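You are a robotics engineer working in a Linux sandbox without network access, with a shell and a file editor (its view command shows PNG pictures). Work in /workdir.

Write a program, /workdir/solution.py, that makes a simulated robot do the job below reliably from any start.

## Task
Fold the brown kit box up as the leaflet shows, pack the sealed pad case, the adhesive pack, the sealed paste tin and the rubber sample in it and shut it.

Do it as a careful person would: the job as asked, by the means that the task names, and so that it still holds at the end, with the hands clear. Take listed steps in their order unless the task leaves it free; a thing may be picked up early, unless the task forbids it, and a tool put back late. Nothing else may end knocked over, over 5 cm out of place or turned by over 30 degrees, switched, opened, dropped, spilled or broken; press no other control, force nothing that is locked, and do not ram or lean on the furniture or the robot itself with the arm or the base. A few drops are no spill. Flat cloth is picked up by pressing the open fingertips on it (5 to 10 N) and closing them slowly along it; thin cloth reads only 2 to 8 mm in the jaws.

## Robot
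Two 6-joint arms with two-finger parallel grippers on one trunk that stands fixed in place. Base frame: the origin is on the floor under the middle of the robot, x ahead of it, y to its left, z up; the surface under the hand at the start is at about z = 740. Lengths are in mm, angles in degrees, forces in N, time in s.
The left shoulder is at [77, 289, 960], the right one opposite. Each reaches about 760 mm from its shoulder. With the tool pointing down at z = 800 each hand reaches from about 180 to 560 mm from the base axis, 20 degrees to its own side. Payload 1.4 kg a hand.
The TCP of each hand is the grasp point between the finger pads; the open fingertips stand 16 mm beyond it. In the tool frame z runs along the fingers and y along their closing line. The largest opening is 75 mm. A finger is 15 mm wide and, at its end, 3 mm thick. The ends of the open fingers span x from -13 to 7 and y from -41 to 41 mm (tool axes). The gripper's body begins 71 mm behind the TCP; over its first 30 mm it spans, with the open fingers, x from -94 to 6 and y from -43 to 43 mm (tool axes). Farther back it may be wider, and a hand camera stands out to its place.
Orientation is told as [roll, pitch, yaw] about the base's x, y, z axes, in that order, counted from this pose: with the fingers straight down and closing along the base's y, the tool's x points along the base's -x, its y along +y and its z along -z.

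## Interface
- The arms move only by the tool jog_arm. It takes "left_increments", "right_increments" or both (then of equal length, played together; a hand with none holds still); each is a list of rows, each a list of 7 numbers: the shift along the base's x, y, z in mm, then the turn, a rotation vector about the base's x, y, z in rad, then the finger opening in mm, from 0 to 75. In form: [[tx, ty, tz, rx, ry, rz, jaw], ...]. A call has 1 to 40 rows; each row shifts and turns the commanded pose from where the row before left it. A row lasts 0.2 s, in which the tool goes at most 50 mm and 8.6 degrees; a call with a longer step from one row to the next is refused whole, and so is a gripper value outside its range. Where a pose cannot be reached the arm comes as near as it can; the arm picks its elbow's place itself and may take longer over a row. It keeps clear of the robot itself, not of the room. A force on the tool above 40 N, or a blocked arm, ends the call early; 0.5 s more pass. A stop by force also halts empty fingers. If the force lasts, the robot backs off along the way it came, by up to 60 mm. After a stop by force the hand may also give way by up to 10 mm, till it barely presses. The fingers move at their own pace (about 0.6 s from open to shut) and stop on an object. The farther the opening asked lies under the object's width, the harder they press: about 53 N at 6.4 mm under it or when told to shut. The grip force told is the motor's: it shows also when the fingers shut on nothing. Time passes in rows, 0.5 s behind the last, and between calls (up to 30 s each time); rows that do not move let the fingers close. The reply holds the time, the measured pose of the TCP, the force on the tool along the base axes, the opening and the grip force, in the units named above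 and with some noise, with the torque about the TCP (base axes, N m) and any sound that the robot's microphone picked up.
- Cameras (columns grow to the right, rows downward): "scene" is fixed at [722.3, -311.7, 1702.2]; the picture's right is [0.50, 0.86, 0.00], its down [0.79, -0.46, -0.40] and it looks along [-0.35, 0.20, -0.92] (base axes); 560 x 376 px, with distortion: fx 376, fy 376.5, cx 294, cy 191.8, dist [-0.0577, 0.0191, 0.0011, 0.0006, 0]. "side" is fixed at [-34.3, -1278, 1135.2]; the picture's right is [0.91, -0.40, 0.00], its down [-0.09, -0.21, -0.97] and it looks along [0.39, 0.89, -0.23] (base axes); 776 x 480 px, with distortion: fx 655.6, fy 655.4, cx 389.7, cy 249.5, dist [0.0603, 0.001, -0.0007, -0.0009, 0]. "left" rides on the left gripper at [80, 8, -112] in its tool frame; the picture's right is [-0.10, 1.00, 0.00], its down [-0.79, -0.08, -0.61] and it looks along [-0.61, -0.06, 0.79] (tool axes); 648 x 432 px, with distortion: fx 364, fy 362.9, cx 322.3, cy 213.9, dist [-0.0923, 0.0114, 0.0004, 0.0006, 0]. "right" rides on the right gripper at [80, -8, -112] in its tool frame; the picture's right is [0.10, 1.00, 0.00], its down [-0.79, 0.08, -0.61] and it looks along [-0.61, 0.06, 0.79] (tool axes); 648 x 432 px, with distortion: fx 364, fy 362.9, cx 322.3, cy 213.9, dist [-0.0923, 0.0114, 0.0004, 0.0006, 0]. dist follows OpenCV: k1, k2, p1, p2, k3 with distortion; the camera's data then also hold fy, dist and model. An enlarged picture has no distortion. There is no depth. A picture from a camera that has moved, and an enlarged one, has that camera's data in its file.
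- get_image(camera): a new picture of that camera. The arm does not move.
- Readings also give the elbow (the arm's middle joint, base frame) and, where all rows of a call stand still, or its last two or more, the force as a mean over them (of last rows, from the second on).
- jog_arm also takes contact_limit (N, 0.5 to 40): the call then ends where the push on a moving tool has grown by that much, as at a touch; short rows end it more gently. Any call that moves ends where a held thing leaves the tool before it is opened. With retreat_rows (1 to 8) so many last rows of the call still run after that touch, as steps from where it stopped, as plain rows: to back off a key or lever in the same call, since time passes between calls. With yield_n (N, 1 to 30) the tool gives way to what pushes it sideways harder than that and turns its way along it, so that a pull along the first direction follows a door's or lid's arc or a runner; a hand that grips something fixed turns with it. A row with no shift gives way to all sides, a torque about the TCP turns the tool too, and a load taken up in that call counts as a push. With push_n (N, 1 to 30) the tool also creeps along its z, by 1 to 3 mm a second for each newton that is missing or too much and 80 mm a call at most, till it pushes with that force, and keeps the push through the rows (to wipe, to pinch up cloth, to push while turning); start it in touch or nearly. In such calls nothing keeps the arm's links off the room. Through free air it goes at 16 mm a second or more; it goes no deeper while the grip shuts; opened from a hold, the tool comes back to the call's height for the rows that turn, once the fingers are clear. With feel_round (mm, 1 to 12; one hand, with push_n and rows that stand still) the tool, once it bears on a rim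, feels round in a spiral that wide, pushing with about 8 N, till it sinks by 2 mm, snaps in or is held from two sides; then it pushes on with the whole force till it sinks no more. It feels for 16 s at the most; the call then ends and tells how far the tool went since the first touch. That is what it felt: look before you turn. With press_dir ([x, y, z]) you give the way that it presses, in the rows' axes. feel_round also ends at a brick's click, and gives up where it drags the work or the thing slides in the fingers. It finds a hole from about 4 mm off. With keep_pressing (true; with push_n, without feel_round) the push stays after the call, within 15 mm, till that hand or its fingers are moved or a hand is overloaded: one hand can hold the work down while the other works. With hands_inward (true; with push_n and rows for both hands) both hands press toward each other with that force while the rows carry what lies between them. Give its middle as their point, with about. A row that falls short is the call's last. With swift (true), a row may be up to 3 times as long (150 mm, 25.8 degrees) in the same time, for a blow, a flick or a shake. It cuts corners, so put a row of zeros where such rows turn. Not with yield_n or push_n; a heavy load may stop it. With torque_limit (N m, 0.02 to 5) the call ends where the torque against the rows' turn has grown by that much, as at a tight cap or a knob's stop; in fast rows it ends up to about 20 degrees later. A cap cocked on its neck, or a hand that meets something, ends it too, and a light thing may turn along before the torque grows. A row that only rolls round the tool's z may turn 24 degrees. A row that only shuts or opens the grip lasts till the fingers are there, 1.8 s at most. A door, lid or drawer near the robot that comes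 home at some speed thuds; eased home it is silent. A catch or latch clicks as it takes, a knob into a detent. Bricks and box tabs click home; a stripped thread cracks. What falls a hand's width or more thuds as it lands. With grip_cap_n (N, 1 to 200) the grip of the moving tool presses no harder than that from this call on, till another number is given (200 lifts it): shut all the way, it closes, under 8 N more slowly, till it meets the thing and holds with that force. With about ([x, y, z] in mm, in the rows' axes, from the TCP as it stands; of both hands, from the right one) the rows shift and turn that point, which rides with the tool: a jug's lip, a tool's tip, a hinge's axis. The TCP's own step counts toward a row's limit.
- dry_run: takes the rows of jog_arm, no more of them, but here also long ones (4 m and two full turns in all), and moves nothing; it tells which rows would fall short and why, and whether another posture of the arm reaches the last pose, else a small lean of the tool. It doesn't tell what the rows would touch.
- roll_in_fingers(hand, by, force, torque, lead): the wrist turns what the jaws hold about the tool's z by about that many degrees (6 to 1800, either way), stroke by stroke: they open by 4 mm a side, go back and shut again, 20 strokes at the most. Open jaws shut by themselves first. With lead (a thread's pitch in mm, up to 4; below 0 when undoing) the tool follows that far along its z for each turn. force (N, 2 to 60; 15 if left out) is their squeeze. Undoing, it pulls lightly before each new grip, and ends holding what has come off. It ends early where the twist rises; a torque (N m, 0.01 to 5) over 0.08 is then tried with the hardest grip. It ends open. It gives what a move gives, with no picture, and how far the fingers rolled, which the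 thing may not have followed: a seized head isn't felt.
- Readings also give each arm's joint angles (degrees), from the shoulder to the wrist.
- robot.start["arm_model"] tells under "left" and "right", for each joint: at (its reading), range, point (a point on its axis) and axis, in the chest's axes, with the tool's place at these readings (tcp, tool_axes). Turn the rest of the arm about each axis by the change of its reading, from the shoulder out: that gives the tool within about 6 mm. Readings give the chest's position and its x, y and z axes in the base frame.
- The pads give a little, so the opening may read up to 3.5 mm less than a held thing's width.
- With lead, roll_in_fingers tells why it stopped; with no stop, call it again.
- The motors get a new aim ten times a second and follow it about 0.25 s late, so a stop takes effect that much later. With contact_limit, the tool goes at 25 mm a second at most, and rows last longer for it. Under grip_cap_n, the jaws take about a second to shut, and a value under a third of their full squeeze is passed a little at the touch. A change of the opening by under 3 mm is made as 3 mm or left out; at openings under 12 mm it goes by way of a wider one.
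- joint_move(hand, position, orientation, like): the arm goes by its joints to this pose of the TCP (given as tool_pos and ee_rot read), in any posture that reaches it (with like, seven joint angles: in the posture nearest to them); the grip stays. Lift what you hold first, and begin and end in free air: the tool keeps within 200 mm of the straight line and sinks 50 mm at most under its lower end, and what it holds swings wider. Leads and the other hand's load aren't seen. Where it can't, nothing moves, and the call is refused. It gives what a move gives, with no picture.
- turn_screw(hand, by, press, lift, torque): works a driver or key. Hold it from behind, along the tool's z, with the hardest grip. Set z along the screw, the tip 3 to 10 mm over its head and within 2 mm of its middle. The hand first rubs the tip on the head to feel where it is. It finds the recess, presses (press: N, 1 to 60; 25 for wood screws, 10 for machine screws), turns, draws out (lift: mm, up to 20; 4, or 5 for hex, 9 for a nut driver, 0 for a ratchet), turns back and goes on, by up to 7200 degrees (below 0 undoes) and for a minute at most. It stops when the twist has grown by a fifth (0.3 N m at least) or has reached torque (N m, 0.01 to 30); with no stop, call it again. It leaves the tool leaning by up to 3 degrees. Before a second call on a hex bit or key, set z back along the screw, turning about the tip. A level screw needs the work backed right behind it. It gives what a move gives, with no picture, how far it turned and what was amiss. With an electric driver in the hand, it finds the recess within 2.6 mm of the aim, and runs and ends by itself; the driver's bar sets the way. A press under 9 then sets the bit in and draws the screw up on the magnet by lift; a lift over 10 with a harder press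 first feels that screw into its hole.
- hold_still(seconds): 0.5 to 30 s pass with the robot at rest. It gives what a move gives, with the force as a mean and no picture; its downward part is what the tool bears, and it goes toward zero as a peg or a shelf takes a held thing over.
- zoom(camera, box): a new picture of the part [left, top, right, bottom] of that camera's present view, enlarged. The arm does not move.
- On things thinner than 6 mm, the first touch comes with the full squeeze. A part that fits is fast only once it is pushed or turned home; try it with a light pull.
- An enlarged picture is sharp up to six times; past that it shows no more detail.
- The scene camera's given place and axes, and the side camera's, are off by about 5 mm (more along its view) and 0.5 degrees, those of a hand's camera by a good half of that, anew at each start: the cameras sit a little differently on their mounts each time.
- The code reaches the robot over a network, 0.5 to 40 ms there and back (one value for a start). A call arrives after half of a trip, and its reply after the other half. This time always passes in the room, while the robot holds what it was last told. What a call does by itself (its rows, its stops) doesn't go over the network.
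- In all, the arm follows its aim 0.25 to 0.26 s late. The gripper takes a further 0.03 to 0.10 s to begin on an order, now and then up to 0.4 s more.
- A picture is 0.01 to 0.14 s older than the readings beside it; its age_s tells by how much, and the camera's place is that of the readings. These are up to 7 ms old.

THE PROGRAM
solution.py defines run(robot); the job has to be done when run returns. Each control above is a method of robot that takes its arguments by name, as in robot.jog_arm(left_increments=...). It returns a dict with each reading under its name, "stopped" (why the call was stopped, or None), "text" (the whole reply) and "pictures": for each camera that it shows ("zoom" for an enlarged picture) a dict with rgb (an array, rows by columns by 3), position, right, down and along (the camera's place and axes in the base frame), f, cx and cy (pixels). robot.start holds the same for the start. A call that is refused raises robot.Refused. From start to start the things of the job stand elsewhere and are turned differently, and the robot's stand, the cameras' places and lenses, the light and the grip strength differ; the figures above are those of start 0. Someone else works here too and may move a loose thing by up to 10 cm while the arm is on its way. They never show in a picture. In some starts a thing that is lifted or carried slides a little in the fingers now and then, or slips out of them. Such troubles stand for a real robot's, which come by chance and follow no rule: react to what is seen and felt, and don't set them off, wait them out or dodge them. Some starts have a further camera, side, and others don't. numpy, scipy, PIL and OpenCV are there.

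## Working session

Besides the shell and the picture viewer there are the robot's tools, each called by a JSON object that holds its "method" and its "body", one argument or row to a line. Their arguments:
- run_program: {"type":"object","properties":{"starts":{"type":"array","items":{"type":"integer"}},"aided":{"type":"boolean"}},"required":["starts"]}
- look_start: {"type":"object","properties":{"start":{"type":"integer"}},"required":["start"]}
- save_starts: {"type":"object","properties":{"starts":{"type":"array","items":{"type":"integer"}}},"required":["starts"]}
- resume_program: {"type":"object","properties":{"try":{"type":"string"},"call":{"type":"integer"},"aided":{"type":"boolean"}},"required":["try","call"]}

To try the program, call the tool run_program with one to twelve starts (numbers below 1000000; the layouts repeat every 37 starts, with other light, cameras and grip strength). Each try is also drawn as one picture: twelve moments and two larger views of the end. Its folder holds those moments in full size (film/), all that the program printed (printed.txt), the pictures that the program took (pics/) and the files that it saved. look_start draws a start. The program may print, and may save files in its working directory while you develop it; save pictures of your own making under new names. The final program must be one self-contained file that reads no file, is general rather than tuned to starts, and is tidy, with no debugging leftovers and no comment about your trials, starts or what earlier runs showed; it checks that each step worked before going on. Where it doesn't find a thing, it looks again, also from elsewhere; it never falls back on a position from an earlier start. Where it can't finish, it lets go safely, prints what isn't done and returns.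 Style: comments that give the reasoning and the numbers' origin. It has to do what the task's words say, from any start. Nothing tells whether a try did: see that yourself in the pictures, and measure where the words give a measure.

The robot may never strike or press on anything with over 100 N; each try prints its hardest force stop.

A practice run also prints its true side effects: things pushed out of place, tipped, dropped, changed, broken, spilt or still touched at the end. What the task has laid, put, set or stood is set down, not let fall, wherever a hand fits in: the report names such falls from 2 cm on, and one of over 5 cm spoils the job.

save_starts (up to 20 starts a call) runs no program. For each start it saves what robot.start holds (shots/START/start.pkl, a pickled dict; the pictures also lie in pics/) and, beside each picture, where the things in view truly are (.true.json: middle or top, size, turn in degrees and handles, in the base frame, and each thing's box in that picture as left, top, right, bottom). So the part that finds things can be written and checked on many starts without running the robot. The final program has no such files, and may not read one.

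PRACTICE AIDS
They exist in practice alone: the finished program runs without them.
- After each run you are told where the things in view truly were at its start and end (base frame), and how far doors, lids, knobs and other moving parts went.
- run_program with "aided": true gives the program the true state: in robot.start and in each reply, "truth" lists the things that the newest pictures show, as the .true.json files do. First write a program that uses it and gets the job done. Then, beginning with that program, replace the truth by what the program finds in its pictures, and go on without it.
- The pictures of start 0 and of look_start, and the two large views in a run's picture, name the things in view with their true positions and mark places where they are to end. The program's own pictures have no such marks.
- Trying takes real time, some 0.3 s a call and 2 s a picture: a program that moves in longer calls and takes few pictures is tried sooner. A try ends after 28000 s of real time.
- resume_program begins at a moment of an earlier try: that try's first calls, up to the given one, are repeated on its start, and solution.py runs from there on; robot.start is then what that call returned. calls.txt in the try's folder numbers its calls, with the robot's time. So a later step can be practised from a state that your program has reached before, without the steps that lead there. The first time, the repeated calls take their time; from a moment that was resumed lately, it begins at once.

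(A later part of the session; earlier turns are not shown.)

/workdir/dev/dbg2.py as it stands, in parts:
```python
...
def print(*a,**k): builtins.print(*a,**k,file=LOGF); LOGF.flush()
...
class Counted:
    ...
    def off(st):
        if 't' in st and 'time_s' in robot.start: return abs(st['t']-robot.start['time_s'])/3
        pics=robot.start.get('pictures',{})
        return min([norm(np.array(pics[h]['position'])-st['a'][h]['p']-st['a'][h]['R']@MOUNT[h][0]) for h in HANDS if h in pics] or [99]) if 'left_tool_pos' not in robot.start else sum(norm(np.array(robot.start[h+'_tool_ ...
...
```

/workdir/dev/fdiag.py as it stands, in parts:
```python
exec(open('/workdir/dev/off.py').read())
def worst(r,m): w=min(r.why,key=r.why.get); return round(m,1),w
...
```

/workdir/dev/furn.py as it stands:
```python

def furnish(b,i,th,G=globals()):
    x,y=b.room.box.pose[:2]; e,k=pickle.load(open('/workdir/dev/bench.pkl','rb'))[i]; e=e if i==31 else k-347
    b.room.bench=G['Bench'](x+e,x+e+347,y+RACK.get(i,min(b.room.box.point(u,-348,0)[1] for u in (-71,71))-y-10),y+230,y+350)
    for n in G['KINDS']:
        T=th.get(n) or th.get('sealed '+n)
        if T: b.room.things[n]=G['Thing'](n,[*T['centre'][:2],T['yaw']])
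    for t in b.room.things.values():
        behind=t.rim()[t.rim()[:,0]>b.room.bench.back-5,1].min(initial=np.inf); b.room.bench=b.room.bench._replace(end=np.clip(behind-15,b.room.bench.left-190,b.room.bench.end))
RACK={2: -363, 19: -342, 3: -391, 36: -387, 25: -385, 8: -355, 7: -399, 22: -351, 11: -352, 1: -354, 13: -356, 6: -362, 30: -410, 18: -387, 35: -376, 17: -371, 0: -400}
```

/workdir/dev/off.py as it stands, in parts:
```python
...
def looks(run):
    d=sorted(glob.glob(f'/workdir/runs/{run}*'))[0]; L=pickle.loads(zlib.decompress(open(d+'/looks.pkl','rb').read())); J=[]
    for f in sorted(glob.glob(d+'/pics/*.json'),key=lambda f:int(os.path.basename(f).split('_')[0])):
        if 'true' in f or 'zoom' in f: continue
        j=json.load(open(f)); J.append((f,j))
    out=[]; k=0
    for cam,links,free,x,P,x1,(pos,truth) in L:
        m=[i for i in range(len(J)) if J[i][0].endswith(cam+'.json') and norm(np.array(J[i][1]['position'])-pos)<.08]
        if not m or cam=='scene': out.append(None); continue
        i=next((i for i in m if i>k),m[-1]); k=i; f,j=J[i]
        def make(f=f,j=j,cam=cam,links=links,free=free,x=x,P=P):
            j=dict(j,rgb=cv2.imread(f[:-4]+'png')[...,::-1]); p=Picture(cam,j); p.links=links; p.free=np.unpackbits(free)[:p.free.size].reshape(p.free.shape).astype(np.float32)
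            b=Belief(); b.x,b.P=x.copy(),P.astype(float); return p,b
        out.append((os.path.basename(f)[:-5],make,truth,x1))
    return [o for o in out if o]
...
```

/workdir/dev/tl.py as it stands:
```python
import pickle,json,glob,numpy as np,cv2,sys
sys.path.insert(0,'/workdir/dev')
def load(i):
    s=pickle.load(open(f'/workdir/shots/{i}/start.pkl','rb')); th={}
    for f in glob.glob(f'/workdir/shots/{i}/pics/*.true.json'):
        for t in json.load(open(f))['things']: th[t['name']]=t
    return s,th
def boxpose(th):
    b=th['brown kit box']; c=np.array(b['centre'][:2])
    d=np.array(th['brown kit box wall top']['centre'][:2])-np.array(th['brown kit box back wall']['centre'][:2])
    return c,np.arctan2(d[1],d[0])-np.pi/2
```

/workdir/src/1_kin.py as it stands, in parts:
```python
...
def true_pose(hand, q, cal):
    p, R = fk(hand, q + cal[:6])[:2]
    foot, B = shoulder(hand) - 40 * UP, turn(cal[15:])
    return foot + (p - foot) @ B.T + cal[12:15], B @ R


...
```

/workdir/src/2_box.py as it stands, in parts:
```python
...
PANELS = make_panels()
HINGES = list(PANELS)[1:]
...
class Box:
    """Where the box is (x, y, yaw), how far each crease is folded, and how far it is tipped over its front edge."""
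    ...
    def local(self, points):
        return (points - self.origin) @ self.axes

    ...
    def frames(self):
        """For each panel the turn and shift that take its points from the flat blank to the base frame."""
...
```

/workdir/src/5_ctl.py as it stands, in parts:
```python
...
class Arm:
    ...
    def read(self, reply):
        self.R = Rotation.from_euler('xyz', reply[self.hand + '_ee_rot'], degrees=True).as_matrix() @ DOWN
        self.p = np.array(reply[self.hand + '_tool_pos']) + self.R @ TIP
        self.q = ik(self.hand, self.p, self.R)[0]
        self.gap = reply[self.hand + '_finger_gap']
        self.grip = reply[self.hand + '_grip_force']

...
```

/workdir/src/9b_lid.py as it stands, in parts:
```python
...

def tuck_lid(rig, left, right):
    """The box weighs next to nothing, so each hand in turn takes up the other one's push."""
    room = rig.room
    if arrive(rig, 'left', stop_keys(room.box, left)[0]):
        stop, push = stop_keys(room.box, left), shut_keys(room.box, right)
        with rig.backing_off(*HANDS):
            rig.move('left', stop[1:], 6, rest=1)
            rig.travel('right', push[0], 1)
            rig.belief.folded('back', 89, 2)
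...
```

View /tmp/m.png

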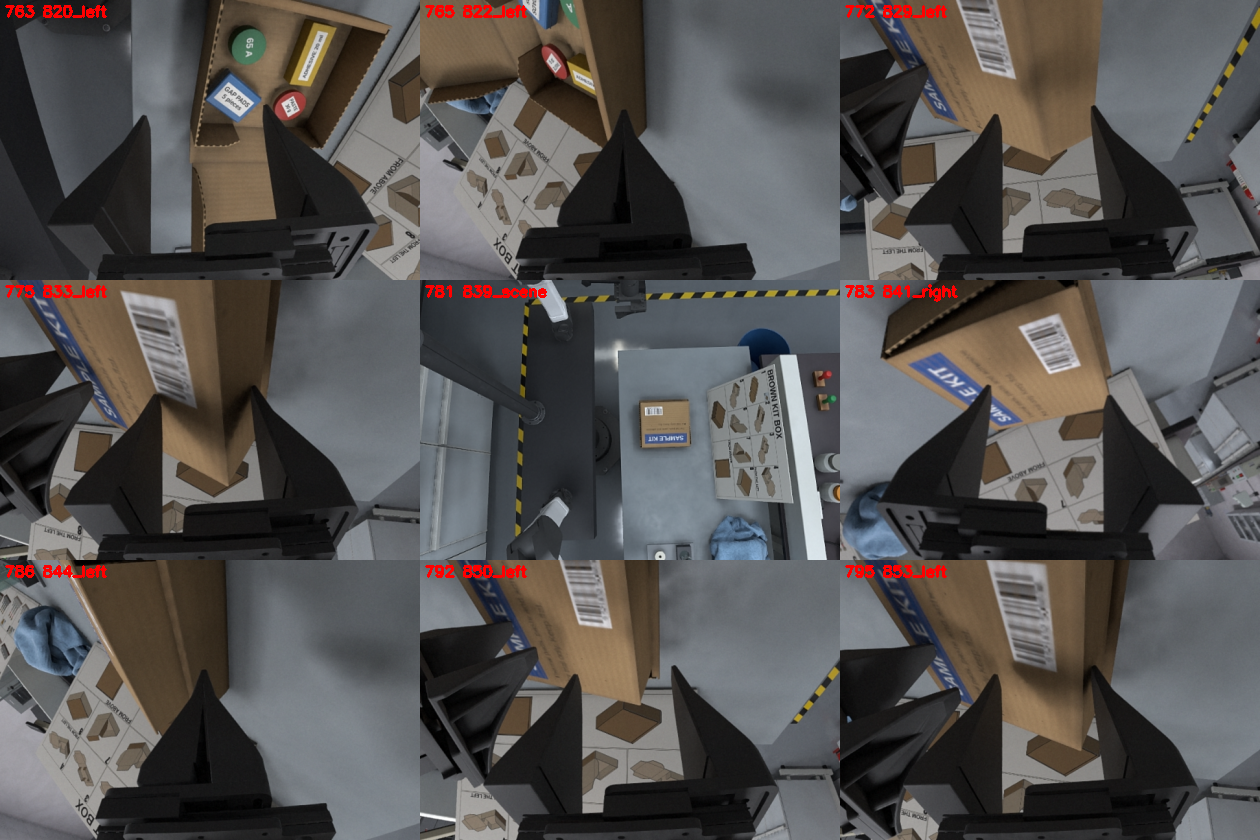

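```bash
cd /workdir; python3 - <<'E'
import cv2,numpy as np
d='runs/106_start139/pics/'
ims=[cv2.imread(d+f) for f in ('833_left.png','841_right.png','844_left.png','850_left.png')]
cv2.imwrite('/tmp/m.png',np.vstack([np.hstack(ims[:2]),np.hstack(ims[2:])]))
E
grep -h -A4 "^tuck_lid" runs/10[26]_start*/log.txt | tr -d '\n' | sed 's/tuck_lid/\n/g; s/  */ /g; s/look [0-9]* //g' | cut -c1-230; sed -n '/^def across/,/^def lift\|^def stop_keys/p' src/9b_lid.py | head -40
```

```text
 -28 -15 n860 [ 393. -145. -1.] left 0.95 nw:94/98~1l0 37,4,49 | r58 90,65,49 | l0 90,65,49 | left 0.75 nw:94/98~1 fw:84/88~1l58 90,64,49 | l58 90,74,95 | left 0.64 flap:107/95~2 nw:94/98~1l58 88,94,86 | l58 88,94,86 | r58 88,94,8
 -28 0 n637 [399. -90. 0.] l0 38,-1,46 | r58 91,40,46 | l0 91,40,46 | left 0.81 flap:48/57~1 lid:33/40~1 back:95/91~1 nbe:93/99~1 fbe:91/96~0 fw:86/81~1Backing off. the wings catch on the side wallsl74 91,40,62 | l75 91,40,53 | r7
 -28 -15 n655 [402. -68. 2.] left 0.85 nbe:93/99~1 fbe:91/96~0l0 44,20,52 | r59 91,40,52 | l0 91,39,52 | left 0.86 flap:60/55~3 lid:33/40~1 back:96/91~1 nbe:93/99~1 fbe:91/99~0 fw:86/80~1Backing off. the wings catch on the side wa
 -15 -15 n676 [405. -49. 6.] left 0.97 nbe:93/99~1 fbe:92/96~0l0 44,20,52 | r59 91,40,52 | l0 91,39,52 | left 0.68 lid:27/40~1 back:100/91~1 nbe:93/100~1 fbe:92/100~0Backing off. the wings catch on the side wallsl75 91,39,52 | l75
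 -15 -15 n695 [406. -31. 11.] left 0.91 nbe:93/99~1 fbe:92/96~0l0 44,20,52 | r58 91,40,52 | l0 91,40,52 | left 0.68 lid:26/40~1 back:100/91~1 nbe:93/99~1 fbe:92/96~0Backing off. the wings catch on the side wallsl74 91,40,53 | l75 
 -15 -15 n714 [407. -9. 13.] left 0.99 nbe:93/99~1 fbe:92/96~0l0 44,20,52 | r59 91,40,52 | l0 91,40,52 | left 0.72 flap:51/69~1 lid:28/40~1 back:98/91~1 nbe:93/99~1 fbe:92/96~0Backing off. the wings catch on the side wallsl74 90,4
 0 -15 n739 [388. 12. 6.] l0 42,19,67 | r58 91,40,67 | l0 91,40,67 | left 0.84 flap:60/97~2 lid:24/40~1 back:99/91~1 top:90/86~0Backing off. the wings catch on the side wallsl74 91,40,108 | l74 91,40,91 | r75 91,40,89 | r75 84,46,
 -15 -15 n757 [395. 28. 10.] left 1.00 top:90/86~0 inner:90/93~0l0 44,21,67 | r58 91,40,67 | l0 91,40,67 | left FAILED lid:60/22~10 back:89/69~2 flap:63/82~1 top:90/85~0 inner:90/94~0l58 64,21,77 | l58 66,23,67 | left FAILED lid:6
 0 -15 n783 [366. 117. 17.] left 1.00 top:90/85~0 inner:90/94~0l0 32,29,67 | r59 89,42,58 | l0 90,41,58 | left FAILED lid:60/28~10 back:89/50~2 flap:82/67~2 nw:99/94~3 top:90/85~0 inner:90/94~0l58 50,28,67 | SOUND heard thud, thud
 0 0 n821 [368. 118. 16.] left FAILED => 50,28,67 d 0 0 0 t2002== shut the lid front=90 top=85 inner=94 back=50 lid=28 flap=67 near=89 nfe=90 nbe=98 nw=94 far=89 ffe=90 fbe=96 fw=77 [368. 118. 16.] [291. 337. 145.]CK 8 824 t2002--
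 -15 -15 n703 [418. -12. 3.] l0 39,-0,52 | r58 90,58,52 | l0 90,58,52 | l58 90,59,52 | l58 88,71,97 | l58 88,93,87 | l58 88,93,87 | r58 88,93,87 | right 0.80 flap:62/87~1=> 88,93,87 d 1 -1 0 t1360== shut the lid front=90 top=90 in
 -15 -15 n592 [403. -32. -1.] l0 40,3,53 | r58 91,62,52 | l0 90,62,52 | l58 90,61,52 | l58 89,70,103 | left 0.80 lid:64/70~1l58 88,93,87 | l58 88,93,87 | r58 88,93,87 | right 0.84 flap:75/87~2=> 88,93,87 d 1 1 0 t1187== shut the l
 -15 -15 n650 [411. 3. 1.] l0 38,-1,52 | r58 90,59,52 | l0 90,60,52 | l58 90,60,52 | l58 88,72,97 | l58 88,93,86 | l58 88,93,86 | r58 88,93,86 | right 0.88 lid:87/93~1 flap:74/86~2=> 88,93,86 d 1 0 0 t1312== shut the lid front=90 
 -28 -15 n731 [ 392. -128. 1.] l0 38,3,40 | r58 91,63,40 | l0 90,63,40 | l59 90,63,40 | l59 89,75,91 | left 0.78 flap:87/91~1l59 88,94,85 | l59 88,94,85 | r58 88,94,85 | scene 0.98 nbe:94/90~1 right 0.85 lid:89/94~1 flap:70/85~4=>
 -15 -15 n1580 [389. -46. 2.] left 0.95 top:89/86~0 inner:90/94~0l0 40,3,51 | r59 90,56,51 | l0 90,56,51 | left 0.69 top:89/85~0l58 90,59,51 | l58 88,72,90 | left 0.72 flap:94/90~2 top:89/85~0 inner:90/94~0l58 88,94,86 | l58 88,94
 -15 -15 n789 [ 378. -118. -0.] left 0.99 top:90/93~0 inner:90/86~0 flap:52/43~1 fbe:92/87~0l0 38,4,43 | r58 90,62,44 | l0 90,62,44 | left 0.72 flap:52/44~1 nw:90/94~1l58 90,62,45 | l58 90,71,100 | left 0.86 nw:90/94~1l58 88,94,86
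 -28 -15 n834 [ 398. -136. -0.] left 0.97 flap:52/48~1l0 39,-1,48 | r59 90,54,48 | l0 90,54,48 | left 0.76 flap:51/48~1l58 90,61,48 | l58 87,72,98 | l58 88,94,86 | l58 88,94,85 | r59 88,94,85 | scene 0.99 back:84/88~1 right 0.95 l
 0 0 n672 [ 319. -121. 2.] left 0.97 flap:51/46~1l0 38,-1,46 | r58 90,58,46 | l0 90,57,46 | left 0.97 flap:51/46~1l58 90,60,46 | l58 90,68,98 | l58 90,92,89 | l58 90,92,89 | r59 88,94,86 | right 0.86 nw:81/90~2 flap:69/86~1=> 88,9
 -28 -15 n760 [449. -91. -2.] l0 38,-1,48 | r58 90,57,48 | l0 90,57,48 | l57 90,60,48 | l57 90,74,90 | left 0.80 flap:98/90~2l57 88,93,87 | l57 88,93,87 | r58 88,93,87 | right 0.92 nw:80/88~1 flap:81/87~2=> 88,93,87 d 0 1 0 t1607=
 0 0 n870 [ 318. -116. 0.] l0 39,-0,49 | r58 90,57,49 | l0 90,56,49 | left 0.86 back:96/90~1 lid:28/56~1Backing off. the wings catch on the side wallsl75 90,56,49 | l75 90,56,49 | r75 90,51,49 | r75 88,43,49 | scene 0.98 lid:25/29
 0 0 n888 [ 323. -106. 1.] l0 45,29,49 | r58 90,57,49 | l0 90,57,49 | l58 90,60,49 | l58 90,68,99 | l58 88,94,86 | l58 88,94,86 | r58 88,94,86 | => 88,94,86 d 1 0 -1 t1738== shut the lid front=90 top=89 inner=90 back=88 lid=94 fla
 -15 0 n818 [ 358. -110. -1.] l0 37,-1,45 | r59 90,57,45 | l0 90,57,45 | l58 90,61,45 | l59 89,72,95 | l58 88,94,85 | l58 88,94,85 | r59 88,94,85 | scene 0.93 back:82/88~1 right 0.90 nbe:93/90~1 back:84/88~1 nw:81/98~1 flap:67/85~
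 -15 -15 n802 [401. -29. -0.] l0 39,2,50 | r58 91,60,50 | l0 91,60,50 | l58 91,60,50 | l59 90,70,96 | l58 89,92,88 | l58 88,92,88 | r58 88,93,87 | right 0.89 flap:72/87~2=> 88,93,87 d 0 1 0 t1515== shut the lid front=90 top=89 inn
 -28 0 n762 [447. -49. -24.] l0 38,-0,46 | r58 91,55,46 | l0 91,55,46 | l58 91,59,46 | l58 86,75,85 | left 0.67 flap:107/85~2 lid:71/75~1l58 90,86,33 | l58 87,73,40 | r58 87,74,40 | => 52,51,41 d 2 2 1 t1454
 -28 -15 n782 [450. -45. -24.] l0 52,51,41 | r58 86,56,41 | l0 85,56,41 | left 0.73 lid:51/56~2 back:89/85~2 fbe:92/96~1l58 85,67,42 | l58 86,74,87 | left 0.77 flap:109/87~2 nbe:93/89~1l58 90,87,32 | l58 87,74,40 | r58 87,74,40 | 
 -28 -15 n802 [460. -64. -23.] left 0.82 lid:47/53~3 right 0.81 flap:79/42~7 nbe:93/90~1 right 0.88 nbe:93/90~1 right 0.96 nbe:93/90~1--
 -28 -15 n815 [458. -39. -23.] left 0.99 nbe:93/90~1l0 49,52,47 | r58 84,62,47 | l0 84,63,47 | left 0.83 back:89/84~2 lid:56/63~2l58 84,67,47 | l58 86,76,87 | left 0.85 nbe:93/89~1l58 88,94,85 | l58 88,94,85 | r58 88,94,85 | right
 -28 -15 n745 [430. -50. -24.] l0 39,-0,51 | r59 90,61,51 | l0 90,61,51 | l58 90,62,51 | l58 88,74,90 | left 0.78 flap:99/90~2l58 88,94,85 | l58 88,94,85 | r59 88,94,85 | right 0.91 nbe:93/90~1=> 88,94,85 d 1 3 -1 t1423== shut the
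 -15 0 n890 [389. -86. 3.] l0 38,3,39 | r58 90,60,40 | l0 90,59,40 | l56 90,60,40 | l57 90,71,96 | l59 88,94,86 | l59 88,94,86 | r58 88,94,86 | right 0.85 lid:84/94~1 flap:77/86~2=> 88,94,86 d 1 1 0 t1688== shut the lid front=90 t
 -15 0 n877 [ 337. -112. -0.] l0 38,3,39 | r58 90,61,40 | l0 90,61,40 | left 0.72 flap:36/40~1l57 90,61,40 | l57 89,72,94 | l57 88,94,86 | l57 88,94,86 | r58 88,94,86 | right 0.88 lid:90/94~1 flap:71/86~1=> 88,94,86 d 1 1 0 t1718=
 -15 -15 n738 [369. 27. 1.] l0 39,-0,53 | r59 91,58,52 | l0 90,58,52 | l58 90,60,52 | l58 87,72,93 | l58 88,93,87 | l58 88,93,87 | r59 88,93,87 | right 0.85 flap:56/87~1=> 88,93,87 d 0 2 0 t1434== shut the lid front=90 top=90 inne
 0 0 n768 [322. -85. -1.] l0 40,3,52 | r58 90,58,52 | l0 90,58,52 | l58 90,60,52 | l58 88,71,100 | l58 88,93,87 | l58 88,93,87 | r58 88,93,87 | right 0.91 nbe:85/90~1=> 88,93,87 d 0 -1 0 t1482== shut the lid front=90 top=89 inner=
 -15 -15 n763 [422. -39. 0.] l0 39,3,47 | r59 90,59,47 | l0 90,59,47 | l58 90,59,47 | l58 86,73,87 | left 0.77 lid:69/73~1l57 86,78,90 | l58 86,78,90 | r59 86,78,90 | scene 1.00 flap:80/90~3 right 0.85 flap:81/90~1=> 86,78,90 d 1 
 -15 -15 n783 [421. -41. -1.] left 0.88 flap:82/90~1l0 86,78,90 | r58 86,78,90 | l0 86,78,90 | left 0.89 flap:82/90~1l58 86,78,90 | l58 86,78,90 | left 0.73 lid:67/78~1 flap:107/90~2l58 86,78,90 | l58 86,78,90 | r59 86,78,90 | sce
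 -28 -15 n803 [427. -67. -1.] left 0.88 flap:81/90~1 fw:79/98~2l0 86,78,90 | r58 86,78,90 | l0 86,78,90 | left 0.83 flap:81/90~1 fw:79/98~2l57 86,78,90 | l57 86,78,90 | left 0.69 flap:104/90~2 lid:65/78~1l57 86,78,90 | l57 86,78,9
 -28 -15 n823 [431. -83. -1.] left 0.88 flap:80/90~1 fw:76/98~12l0 86,78,90 | r58 86,78,90 | l0 86,78,90 | left 0.87 flap:81/90~1 fw:71/98~11l58 86,78,90 | l58 86,78,90 | left 0.68 flap:106/90~8l58 86,78,90 | l58 86,78,90 | r58 86
 -28 -15 n843 [ 434. -103. -2.] left 0.88 flap:81/90~1 fw:80/98~2l0 86,78,90 | r58 86,78,90 | l0 86,78,90 | left 0.80 flap:82/90~1 fw:80/98~2l58 86,78,90 | l58 86,78,90 | left 0.71 flap:105/90~8 fw:80/98~2l58 86,78,90 | l58 86,78,
 -28 -15 n865 [ 442. -128. -2.] left 0.92 flap:81/90~1 fw:80/98~2l0 86,78,90 | r58 86,78,90 | l0 86,78,90 | left 0.79 flap:81/90~1 fw:80/98~2l58 86,78,90 | l58 86,78,90 | left 0.81 flap:84/90~1l57 86,78,90 | l58 86,78,90 | r58 86,
 -28 -15 n884 [ 448. -141. -4.] left 0.93 flap:81/90~1 fw:80/98~2l0 86,78,90 | r58 86,78,90 | l0 86,78,90 | left 0.84 flap:81/90~1 fw:76/97~12l58 86,78,90 | l58 86,78,90 | left 0.78 flap:95/90~2l58 86,78,90 | l58 86,78,90 | r59 86
def across(box, roll, lean):
    """Tool axes with the fingers closing along v. A roll tips the hand toward the lid, a lean away from the robot."""
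    return box.axes @ turn(roll * EX) @ turn(lean * EY) @ DOWN


def lid_key(box, lean, back, lid, radius, roll, force, off=0.):
    """The shut fingers push on the lid's outside. While they are steeper than the lid, its end rests on them."""
    folds = {'back': back, 'lid': lid}
    R, t = box.folded(folds).frames()['lid']
    steeper = max(100 - roll - back - lid, 0)
    off += (LID - radius) * sin(steeper) / cos(steeper) + 2.5 * abs(cos(roll + back + lid - 90))
    return Key(t + R @ [0, PANELS['lid'].pivot[1] - radius, -off], across(box, roll, lean), 0, wrench_at(force * R[:, 2]), folds)


def tilt_keys(box, lean):
    """Over the front wall, astride it, shut on it, and tipped about its foot."""
    R, p, tipped = across(box, 0, lean), box.point(0, 83.2, 24), Box(box.pose, box.angles, TILT)
    return [Key(p + 60 * UP, R, 50), Key(p, R, 50), Key(p, R, 5, wrench_at(-4 * UP)),
            Key(tipped.point(0, 83.2, 24), across(tipped, 0, lean), 5, wrench_at(-4 * UP))]


def raise_keys(box, lean, flat):
    """Under the lifted end of the lid with the hand rolled `flat`, round till the back wall meets the ears,
    and gently back. The lid's own crease gives some 10 degrees on the way."""
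    box = Box(box.pose, box.angles, TILT)
    under = lid_key(box, lean, -4, 0, 145, flat, 0, 8)
    keys = [under._replace(p=under.p - 60 * box.axes[:, 1]), under]
    keys += [lid_key(box, lean, back, 8, 145, np.interp(back, [10, 45], [flat, 58]), 1.6) for back in np.linspace(0, 88, 7)]
    return keys + [lid_key(box, lean, back, lid, 140, 58, force, off) for back, lid, force, off in
                   ((90, 15, 2.2, 0), (85, 12, 1, 0), (60, 10, .5, 0), (40, 6, 0, 0), (40, 6, 0, 25))]


def plan_raise(room, box, floor, name):
    def left_margin(lean, need):
        return room.margin('left', tilt_keys(box, lean), FRONT_PARTS, need, room.parked('right'), box)

    def right_margin(grip, need):
        return room.margin('right', raise_keys(box, *grip), LID_PARTS, need, room.arms['left'].shape(tilt_keys(box, left)[-1]),
                           Box(box.pose, box.angles, TILT))
```

View /tmp/m.png

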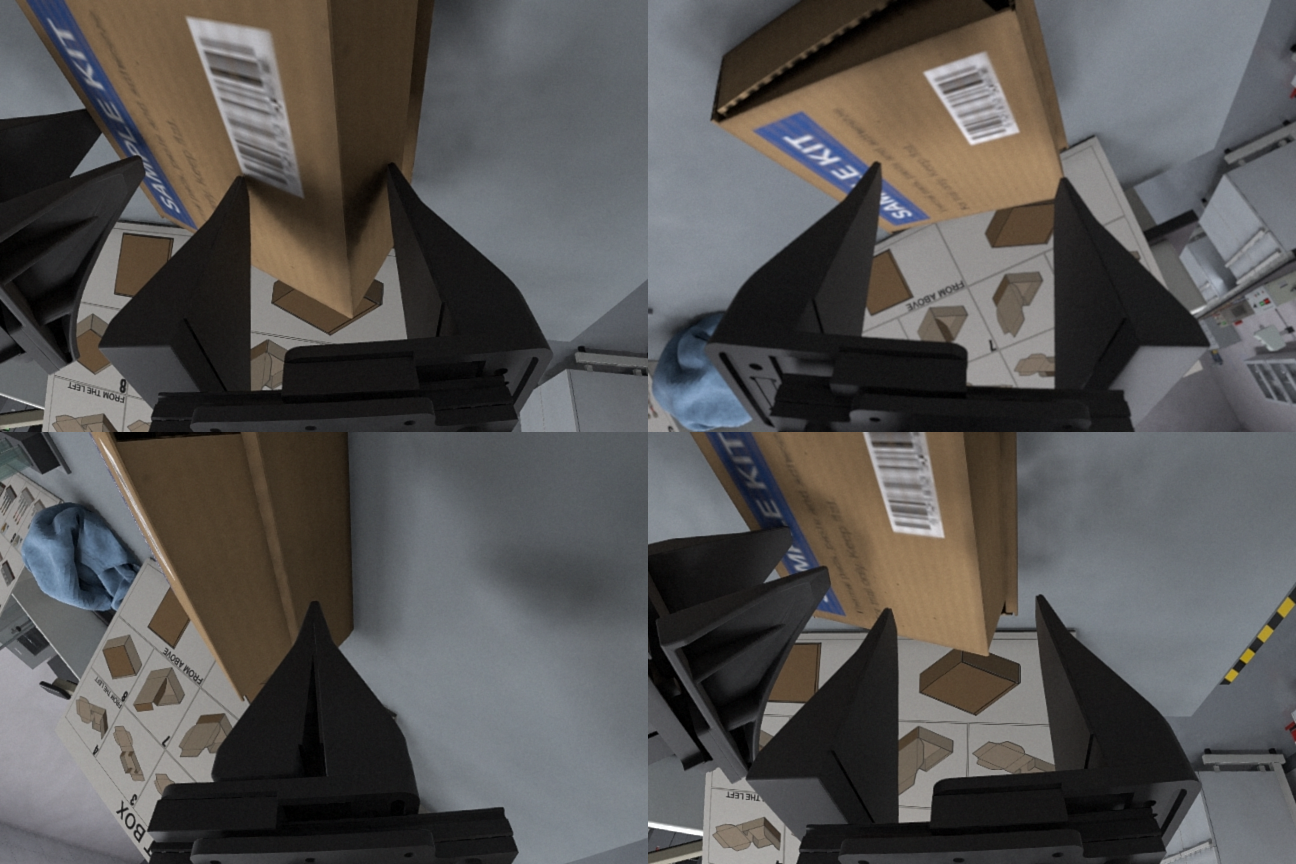

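```bash
cd /workdir; grep -n "looks\|LOOKS" dev/dbg2.py dev/f1.py | head; sed -n '/^class Belief/,/def camera/p' src/4a_see.py; sed -n '1,30p' src/9b_lid.py; grep -n "def crease_moment" -A6 src/*.py
```

```text
dev/dbg2.py:6:DBG=dict(trace=None,looks=False)
dev/dbg2.py:64:    if DBG['looks'] or f is None or e and DBG.get('errs'): print('   look',b.robot.n,cam,'%.2f'%f.share if f else 'FAILED',e)
dev/dbg2.py:66:def dump(): open('looks.pkl','wb').write(zlib.compress(pickle.dumps(LOG)))
class Belief:
    """One Kalman filter for both arms' calibration, the scene camera's, the box's place and its creases."""

    PART = {'left': np.arange(18), 'right': np.arange(18, 36), 'scene': np.arange(36, 42),
            'pose': np.arange(42, 45), 'angles': np.arange(45, 45 + len(HINGES))}
    NOISE = np.r_[np.full(3, .7), np.full(3, .12), np.full(len(HINGES), .2)]    # what no calibration explains

    def __init__(self):
        spread = np.r_[CAL_SPREAD, CAL_SPREAD, 6, 6, 6, .5, .5, .5, np.zeros(3 + len(HINGES))]
        self.x, self.P = np.zeros(len(spread)), np.diag(spread ** 2)
        self.x[self.PART['pose']] = 420, -160, 0    # only the middle of the first search
        self.random = np.random.default_rng(0)
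        self.loose = np.ones(len(HINGES), bool)

    def box(self):
        return Box(self.x[self.PART['pose']], dict(zip(HINGES, self.x[self.PART['angles']])))

    def doubt(self, name):
        return np.sqrt(np.diag(self.P)[self.PART['angles']][HINGES.index(name)])

    def loosen(self, part, spread):
        self.P[self.PART[part], self.PART[part]] += np.square(spread)

    def moved(self, mm, pose=None):
        """The box was handled, and may lie that far from where it was or from `pose`."""
        self.loosen('pose', [mm, mm, mm / 3])
        if pose is not None:
            self.x[self.PART['pose']] = pose

    def folded(self, name, angle, spread):
        i = self.PART['angles'][HINGES.index(name)]
        self.P[i], self.P[:, i] = 0, 0
        self.x[i], self.P[i, i] = angle, spread ** 2

    def locked(self, *names):
        """These creases are held square by the tabs from now on."""
        for name in names:
            self.folded(name, 89.5, .2)
            self.loose[HINGES.index(name)] = False

    def camera(self, picture, x=None):


# ---------------------------------------------------------------- the lid, with two hands

LID = 163.    # from its crease to the flap's
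LID_PARTS = 'back', 'lid', 'flap', 'near wing', 'far wing'
TILT = 28.    # lifts the lid's end above the rack


def across(box, roll, lean):
    """Tool axes with the fingers closing along v. A roll tips the hand toward the lid, a lean away from the robot."""
    return box.axes @ turn(roll * EX) @ turn(lean * EY) @ DOWN


def lid_key(box, lean, back, lid, radius, roll, force, off=0.):
    """The shut fingers push on the lid's outside. While they are steeper than the lid, its end rests on them."""
    folds = {'back': back, 'lid': lid}
    R, t = box.folded(folds).frames()['lid']
    steeper = max(100 - roll - back - lid, 0)
    off += (LID - radius) * sin(steeper) / cos(steeper) + 2.5 * abs(cos(roll + back + lid - 90))
    return Key(t + R @ [0, PANELS['lid'].pivot[1] - radius, -off], across(box, roll, lean), 0, wrench_at(force * R[:, 2]), folds)


def tilt_keys(box, lean):
    """Over the front wall, astride it, shut on it, and tipped about its foot."""
    R, p, tipped = across(box, 0, lean), box.point(0, 83.2, 24), Box(box.pose, box.angles, TILT)
    return [Key(p + 60 * UP, R, 50), Key(p, R, 50), Key(p, R, 5, wrench_at(-4 * UP)),
            Key(tipped.point(0, 83.2, 24), across(tipped, 0, lean), 5, wrench_at(-4 * UP))]


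src/7_pinch.py:25:def crease_moment(angle):
src/7_pinch.py-26-    """What a crease as long as a side wall's asks for: 3.5 N mm for each degree that it would spring back."""
src/7_pinch.py-27-    return 3.5 * (angle - spring_back(angle))
src/7_pinch.py-28-
src/7_pinch.py-29-
src/7_pinch.py-30-class Pinch:
src/7_pinch.py-31-    """A hand astride a crease. Places are (outward, up) from the crease. The inner fingertip,
```

```bash
cd /workdir; sed -n '50,68p' dev/dbg2.py | cut -c1-260; cat > /tmp/a3.py <<'E'
exec(open('/workdir/dev/off.py').read())
iF=45+HINGES.index('flap')
for d in sorted(glob.glob('/workdir/runs/10[26]_start*')):
    try: L=pickle.loads(zlib.decompress(open(d+'/looks.pkl','rb').read()))
    except Exception as e: continue
    for k,(cam,links,free,x,P,x1,(pos,truth)) in enumerate(L):
        if cam=='left' and abs(x[iF]-106)<.01:
            if 'shown' not in globals(): shown=1; print(truth)
            out=[]
            for xx in (x,x1):
                box=Box(xx[42:45],dict(zip(HINGES,xx[45:]))); p,R=true_pose('left',links,xx[:18]); tip=box.local(p+29*R[:,1]); out.append(tip)
            t=truth; tb=Box([0,0,0],t[1] if isinstance(t,tuple) else t)
            R,o=tb.frames()['flap']; tp=tb.local(o+R@[0,PANELS['flap'].pivot[1]-32,0]); ed=tb.local(o+R@[0,PANELS['flap'].pivot[1]-45,0])
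            print(d[-12:],'tip prior',out[0],'post',out[1],'true flap32',tp[1:],'edge',ed[1:],[round(tb.angles[n]) for n in('back','lid','flap')],'fit',x1[[iF-2,iF-1,iF]],'moved',x1[42:44]-x[42:44])
E
python3 /tmp/a3.py 2>&1 | cut -c1-230
```

```text
_send,_update,_look=Rig.send,Belief.update,Rig.look
def _s(b,h,*a,**k):
    try: _send(b,h,*a,**k)
    except Stopped as e: print('  !',b.robot.n,sys._getframe(2).f_code.co_name,str(e).replace('stopped in row','r').replace(' hand','')[:75]); raise
    finally:
        t=DBG['trace'] and DBG['trace'](b)
        if t: print('  ',t)
LOG=[]
def _u(bel,pic,*a,**k):
    x,P=bel.x.copy(),bel.P.copy(); f=_update(bel,pic,*a,**k); LOG.append((pic.camera,pic.links,np.packbits(pic.free>0),x,P.astype(np.float32),bel.x.copy(),DBG.get('n'))); return f
_picture=Rig.picture
def _p(b,*a,**k): p=_picture(b,*a,**k); DBG['n']=(p.position,hinges(b,True)); return p
def _l(b,cam,*a,**k):
    f=_look(b,cam,*a,**k); e=errs(b)
    if DBG['looks'] or f is None or e and DBG.get('errs'): print('   look',b.robot.n,cam,'%.2f'%f.share if f else 'FAILED',e)
    return f
def dump(): open('looks.pkl','wb').write(zlib.compress(pickle.dumps(LOG)))
Rig.send,Belief.update,Rig.look,Rig.picture=_s,_u,_l,_p
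CAMS={}
{'flap': 94.7, 'back': 89.8, 'top': 91.7, 'lid': 73.6, 'near back ear': 93.2, 'far back ear': 92.5, 'inner': 87.6, 'front': 89.5, 'near front ear': 89.6, 'near wing': 98.4}
102_start110 tip prior [-4.5 72.3 79.9] post [-4.2 75.5 79.6] true flap32 [77.6 70.4] edge [80.3 57.6] [90, 74, 95] fit [ 91.7  71.5 107.1] moved [-0.3 -2.7]
102_start110 tip prior [-4.5 72.3 79.9] post [-7.1 75.2 80. ] true flap32 [77.6 70.4] edge [80.3 57.6] [90, 74, 95] fit [114.4  78.5 107.5] moved [ 2.6 -3. ]
/102_start38 tip prior [-0.4 47.9 84.7] post [-0.4 47.9 84.7] true flap32 [-82.8 227.6] edge [-70.9 232.9] [66, 23, 67] fit [ 89.  68. 106.] moved [0. 0.]
/102_start38 tip prior [-0.4 47.9 84.7] post [-0.4 47.9 84.7] true flap32 [-82.8 227.6] edge [-70.9 232.9] [66, 23, 67] fit [ 89.  68. 106.] moved [0. 0.]
/102_start38 tip prior [ 0.2 60.1 83.2] post [ 0.2 60.1 83.2] true flap32 [-334.8    0. ] edge [-347.8    0. ] [0, 0, 0] fit [ 89.  68. 106.] moved [0. 0.]
/102_start38 tip prior [ 0.2 60.1 83.2] post [ 0.2 60.1 83.2] true flap32 [-334.8    0. ] edge [-347.8    0. ] [0, 0, 0] fit [ 89.  68. 106.] moved [0. 0.]
/102_start38 tip prior [-124.4 -126.7   83.2] post [-124.4 -126.7   83.2] true flap32 [-334.8    0. ] edge [-347.8    0. ] [0, 0, 0] fit [ 89.  68. 106.] moved [0. 0.]
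/102_start76 tip prior [-2.5 68.5 85.3] post [-3.2 71.1 85. ] true flap32 [72.2 83.6] edge [75.4 71. ] [88, 71, 97] fit [89.1 69.7 99.7] moved [ 0.7 -2.3]
/102_start76 tip prior [-2.5 68.5 85.3] post [-4.9 71.2 85.2] true flap32 [72.2 83.6] edge [75.4 71. ] [88, 71, 97] fit [88.1 71.  98.7] moved [ 2.2 -2.6]
/102_start77 tip prior [-2.  67.9 82.3] post [-2.7 70.5 82.2] true flap32 [71.1 80.4] edge [72.8 67.5] [89, 70, 103] fit [ 88.8  63.8 100.6] moved [ 0.5 -2.7]
/102_start80 tip prior [-1.4 68.8 84.5] post [-1.3 72.4 84.2] true flap32 [72.8 81.3] edge [75.8 68.7] [88, 72, 97] fit [89.4 70.3 99. ] moved [-0.4 -3.3]
/102_start80 tip prior [-1.4 68.8 84.5] post [-4.3 72.4 84.3] true flap32 [72.8 81.3] edge [75.8 68.7] [88, 72, 97] fit [87.9 72.3 97.6] moved [ 2.6 -3.5]
/102_start81 tip prior [-2.9 74.3 78.8] post [-1.8 76.  78.6] true flap32 [78.5 71.2] edge [82.  58.7] [89, 75, 91] fit [90.9 71.7 87.4] moved [-1.5 -1.4]
/102_start81 tip prior [-2.9 74.3 78.8] post [-3.8 75.8 78.6] true flap32 [78.5 71.2] edge [82.  58.7] [89, 75, 91] fit [90.  73.6 94.6] moved [ 0.1 -1.3]
/102_start82 tip prior [-1.6 71.7 82.9] post [-0.3 76.2 82.6] true flap32 [76.8 81.9] edge [81.4 69.7] [88, 72, 90] fit [89.4 70.1 93.7] moved [-0.6 -4.2]
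/102_start82 tip prior [-1.6 71.7 82.9] post [ 8.7 76.4 83. ] true flap32 [76.8 81.9] edge [81.4 69.7] [88, 72, 90] fit [112.6  83.8 107.4] moved [-9.9 -4.9]
/102_start87 tip prior [-3.7 69.8 82. ] post [-4.6 72.2 81.7] true flap32 [73.9 77.4] edge [76.1 64.6] [90, 71, 100] fit [ 90.6  69.9 101.1] moved [ 0.7 -2.1]
/102_start93 tip prior [-2.  66.1 81.9] post [-3.2 70.4 81.8] true flap32 [72.  80.6] edge [74.7 67.9] [87, 72, 98] fit [ 89.9  70.  100.1] moved [ 1.5 -4.2]
/102_start96 tip prior [-3.2 69.9 85.6] post [-3.2 72.7 85.6] true flap32 [74.2 84.9] edge [77.3 72.3] [90, 68, 98] fit [90.9 67.9 98.8] moved [ 0.3 -2.8]
/102_start99 tip prior [-2.6 73.1 79.5] post [-4.5 76.9 79.5] true flap32 [80.6 70.9] edge [84.4 58.5] [90, 74, 90] fit [91.2 72.1 98. ] moved [ 1.7 -3.6]
106_start115 tip prior [-3.3 70.  85.3] post [-3.6 71.9 85.4] true flap32 [73.3 85. ] edge [76.2 72.4] [90, 68, 99] fit [90.5 68.2 98.8] moved [ 0.9 -1.8]
106_start115 tip prior [-3.3 70.  85.3] post [-5.6 71.9 85.5] true flap32 [73.3 85. ] edge [76.2 72.4] [90, 68, 99] fit [90.3 68.6 98.9] moved [ 3.1 -1.8]
106_start120 tip prior [-2.8 71.4 80.1] post [-2.9 73.  79.9] true flap32 [76.  77.1] edge [79.1 64.5] [89, 72, 95] fit [90.2 70.5 97.8] moved [ 0.7 -1.3]
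106_start123 tip prior [-0.7 70.2 84.3] post [-1.  73.6 84.2] true flap32 [75.2 81.8] edge [78.5 69.2] [90, 70, 96] fit [90.3 69.2 98.2] moved [ 0.1 -3.2]
106_start125 tip prior [-2.5 69.3 82.7] post [-2.8 74.4 83.3] true flap32 [77.9 80.5] edge [83.2 68.7] [86, 75, 85] fit [ 91.7  66.8 101. ] moved [-1.6 -5.3]
106_start125 tip prior [-2.5 69.3 82.7] post [-2.6 75.8 82.5] true flap32 [77.9 80.5] edge [83.2 68.7] [86, 75, 85] fit [ 89.3  71.  106.9] moved [-2.2 -5.8]
106_start125 tip prior [-4.2 70.8 82.3] post [-10.   74.4  82.2] true flap32 [76.4 81.8] edge [81.5 69.8] [86, 74, 87] fit [ 88.5  71.  109.1] moved [ 4.5 -5.4]
106_start125 tip prior [-4.  72.4 80. ] post [-10.1  74.3  80.1] true flap32 [77.5 75.7] edge [82.2 63.5] [86, 76, 87] fit [ 89.   73.1 105.1] moved [ 4.1 -3.5]
106_start125 tip prior [-4.  72.4 80. ] post [-11.4  74.7  80. ] true flap32 [77.5 75.7] edge [82.2 63.5] [86, 76, 87] fit [89.  73.2 84.6] moved [ 4.6 -4.2]
106_start126 tip prior [ 0.6 73.5 83.3] post [ 0.3 75.6 83. ] true flap32 [77.5 75.7] edge [81.6 63.4] [88, 74, 90] fit [89.7 72.2 99.3] moved [-0.5 -1.6]
106_start130 tip prior [-4.8 74.2 82. ] post [-2.6 75.1 81.9] true flap32 [76.6 76.2] edge [79.6 63.6] [90, 71, 96] fit [91.3 70.1 97.6] moved [-0.2 -0.7]
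106_start130 tip prior [-4.8 74.2 82. ] post [-4.5 74.4 82. ] true flap32 [76.6 76.2] edge [79.6 63.6] [90, 71, 96] fit [90.3 71.4 97.3] moved [2. 0.]
106_start131 tip prior [-4.7 74.7 83.2] post [-3.2 74.7 83. ] true flap32 [76.2 77.3] edge [79.4 64.7] [89, 72, 94] fit [89.9 71.5 96.1] moved [-0.4  0.5]
106_start131 tip prior [-4.7 74.7 83.2] post [-4.8 74.5 83. ] true flap32 [76.2 77.3] edge [79.4 64.7] [89, 72, 94] fit [89.9 71.8 96.1] moved [1.2 0.6]
106_start135 tip prior [-2.3 69.1 84.6] post [-2.2 72.8 84.2] true flap32 [74.7 82.3] edge [78.7 69.9] [87, 72, 93] fit [89.7 68.7 96.3] moved [-0.3 -3.3]
106_start135 tip prior [-2.3 69.1 84.6] post [-3.  72.7 84.4] true flap32 [74.7 82.3] edge [78.7 69.9] [87, 72, 93] fit [88.2 70.7 94.9] moved [ 0.5 -3.4]
106_start137 tip prior [-5.4 68.6 82.6] post [-5.  70.9 82.4] true flap32 [71.7 82.7] edge [74.3 70. ] [88, 71, 100] fit [ 89.1  69.6 100.9] moved [-0.1 -2.2]
106_start139 tip prior [-3.1 71.7 85.4] post [-2.4 74.7 85. ] true flap32 [76.5 84.9] edge [81.9 73. ] [86, 73, 87] fit [88.9 68.6 84.3] moved [-0.5 -2.6]
106_start139 tip prior [-2.5 70.2 84.7] post [-2.2 71.2 84.7] true flap32 [77.1 67.5] edge [80.5 55. ] [86, 78, 90] fit [ 87.9  66.7 107.4] moved [ 0.1 -1.1]
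106_start139 tip prior [-2.5 70.2 84.7] post [-0.7 71.1 84.7] true flap32 [77.1 67.5] edge [80.5 55. ] [86, 78, 90] fit [ 87.9  66.5 107.3] moved [-1.1 -1. ]
106_start139 tip prior [-4.9 70.7 84.7] post [-6.6 72.1 84.8] true flap32 [77.1 67.5] edge [80.5 55. ] [86, 78, 90] fit [ 87.1  65.1 104.2] moved [ 2.1 -1.5]
106_start139 tip prior [-4.9 70.7 84.7] post [-10.   72.8  84.5] true flap32 [77.1 67.5] edge [80.5 55. ] [86, 78, 90] fit [90.  72.2 86.2] moved [ 5.1 -1.9]
106_start139 tip prior [-4.1 70.5 84. ] post [-1.9 71.8 83.9] true flap32 [77.1 67.5] edge [80.5 55. ] [86, 78, 90] fit [ 87.9  75.9 105.7] moved [-1.8 -1. ]
106_start139 tip prior [-4.1 70.5 84. ] post [ 4.4 71.7 83.9] true flap32 [77.1 67.5] edge [80.5 55. ] [86, 78, 90] fit [88.  74.9 84.6] moved [-8.3 -0.8]
106_start139 tip prior [-4.5 70.2 82.2] post [-3.8 72.5 82.2] true flap32 [77.1 67.5] edge [80.5 55. ] [86, 78, 90] fit [ 88.1  75.5 105.3] moved [-0.1 -2. ]
106_start139 tip prior [-4.7 72.6 78.6] post [-2.1 73.9 78.5] true flap32 [77.1 67.5] edge [80.5 55. ] [86, 78, 90] fit [87.9 75.8 83.8] moved [-2.6 -1. ]
106_start139 tip prior [-7.4 72.4 76. ] post [-5.9 74.2 76.2] true flap32 [77.1 67.5] edge [80.5 55. ] [86, 78, 90] fit [87.7 76.1 95.1] moved [-1.8 -1.6]
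```

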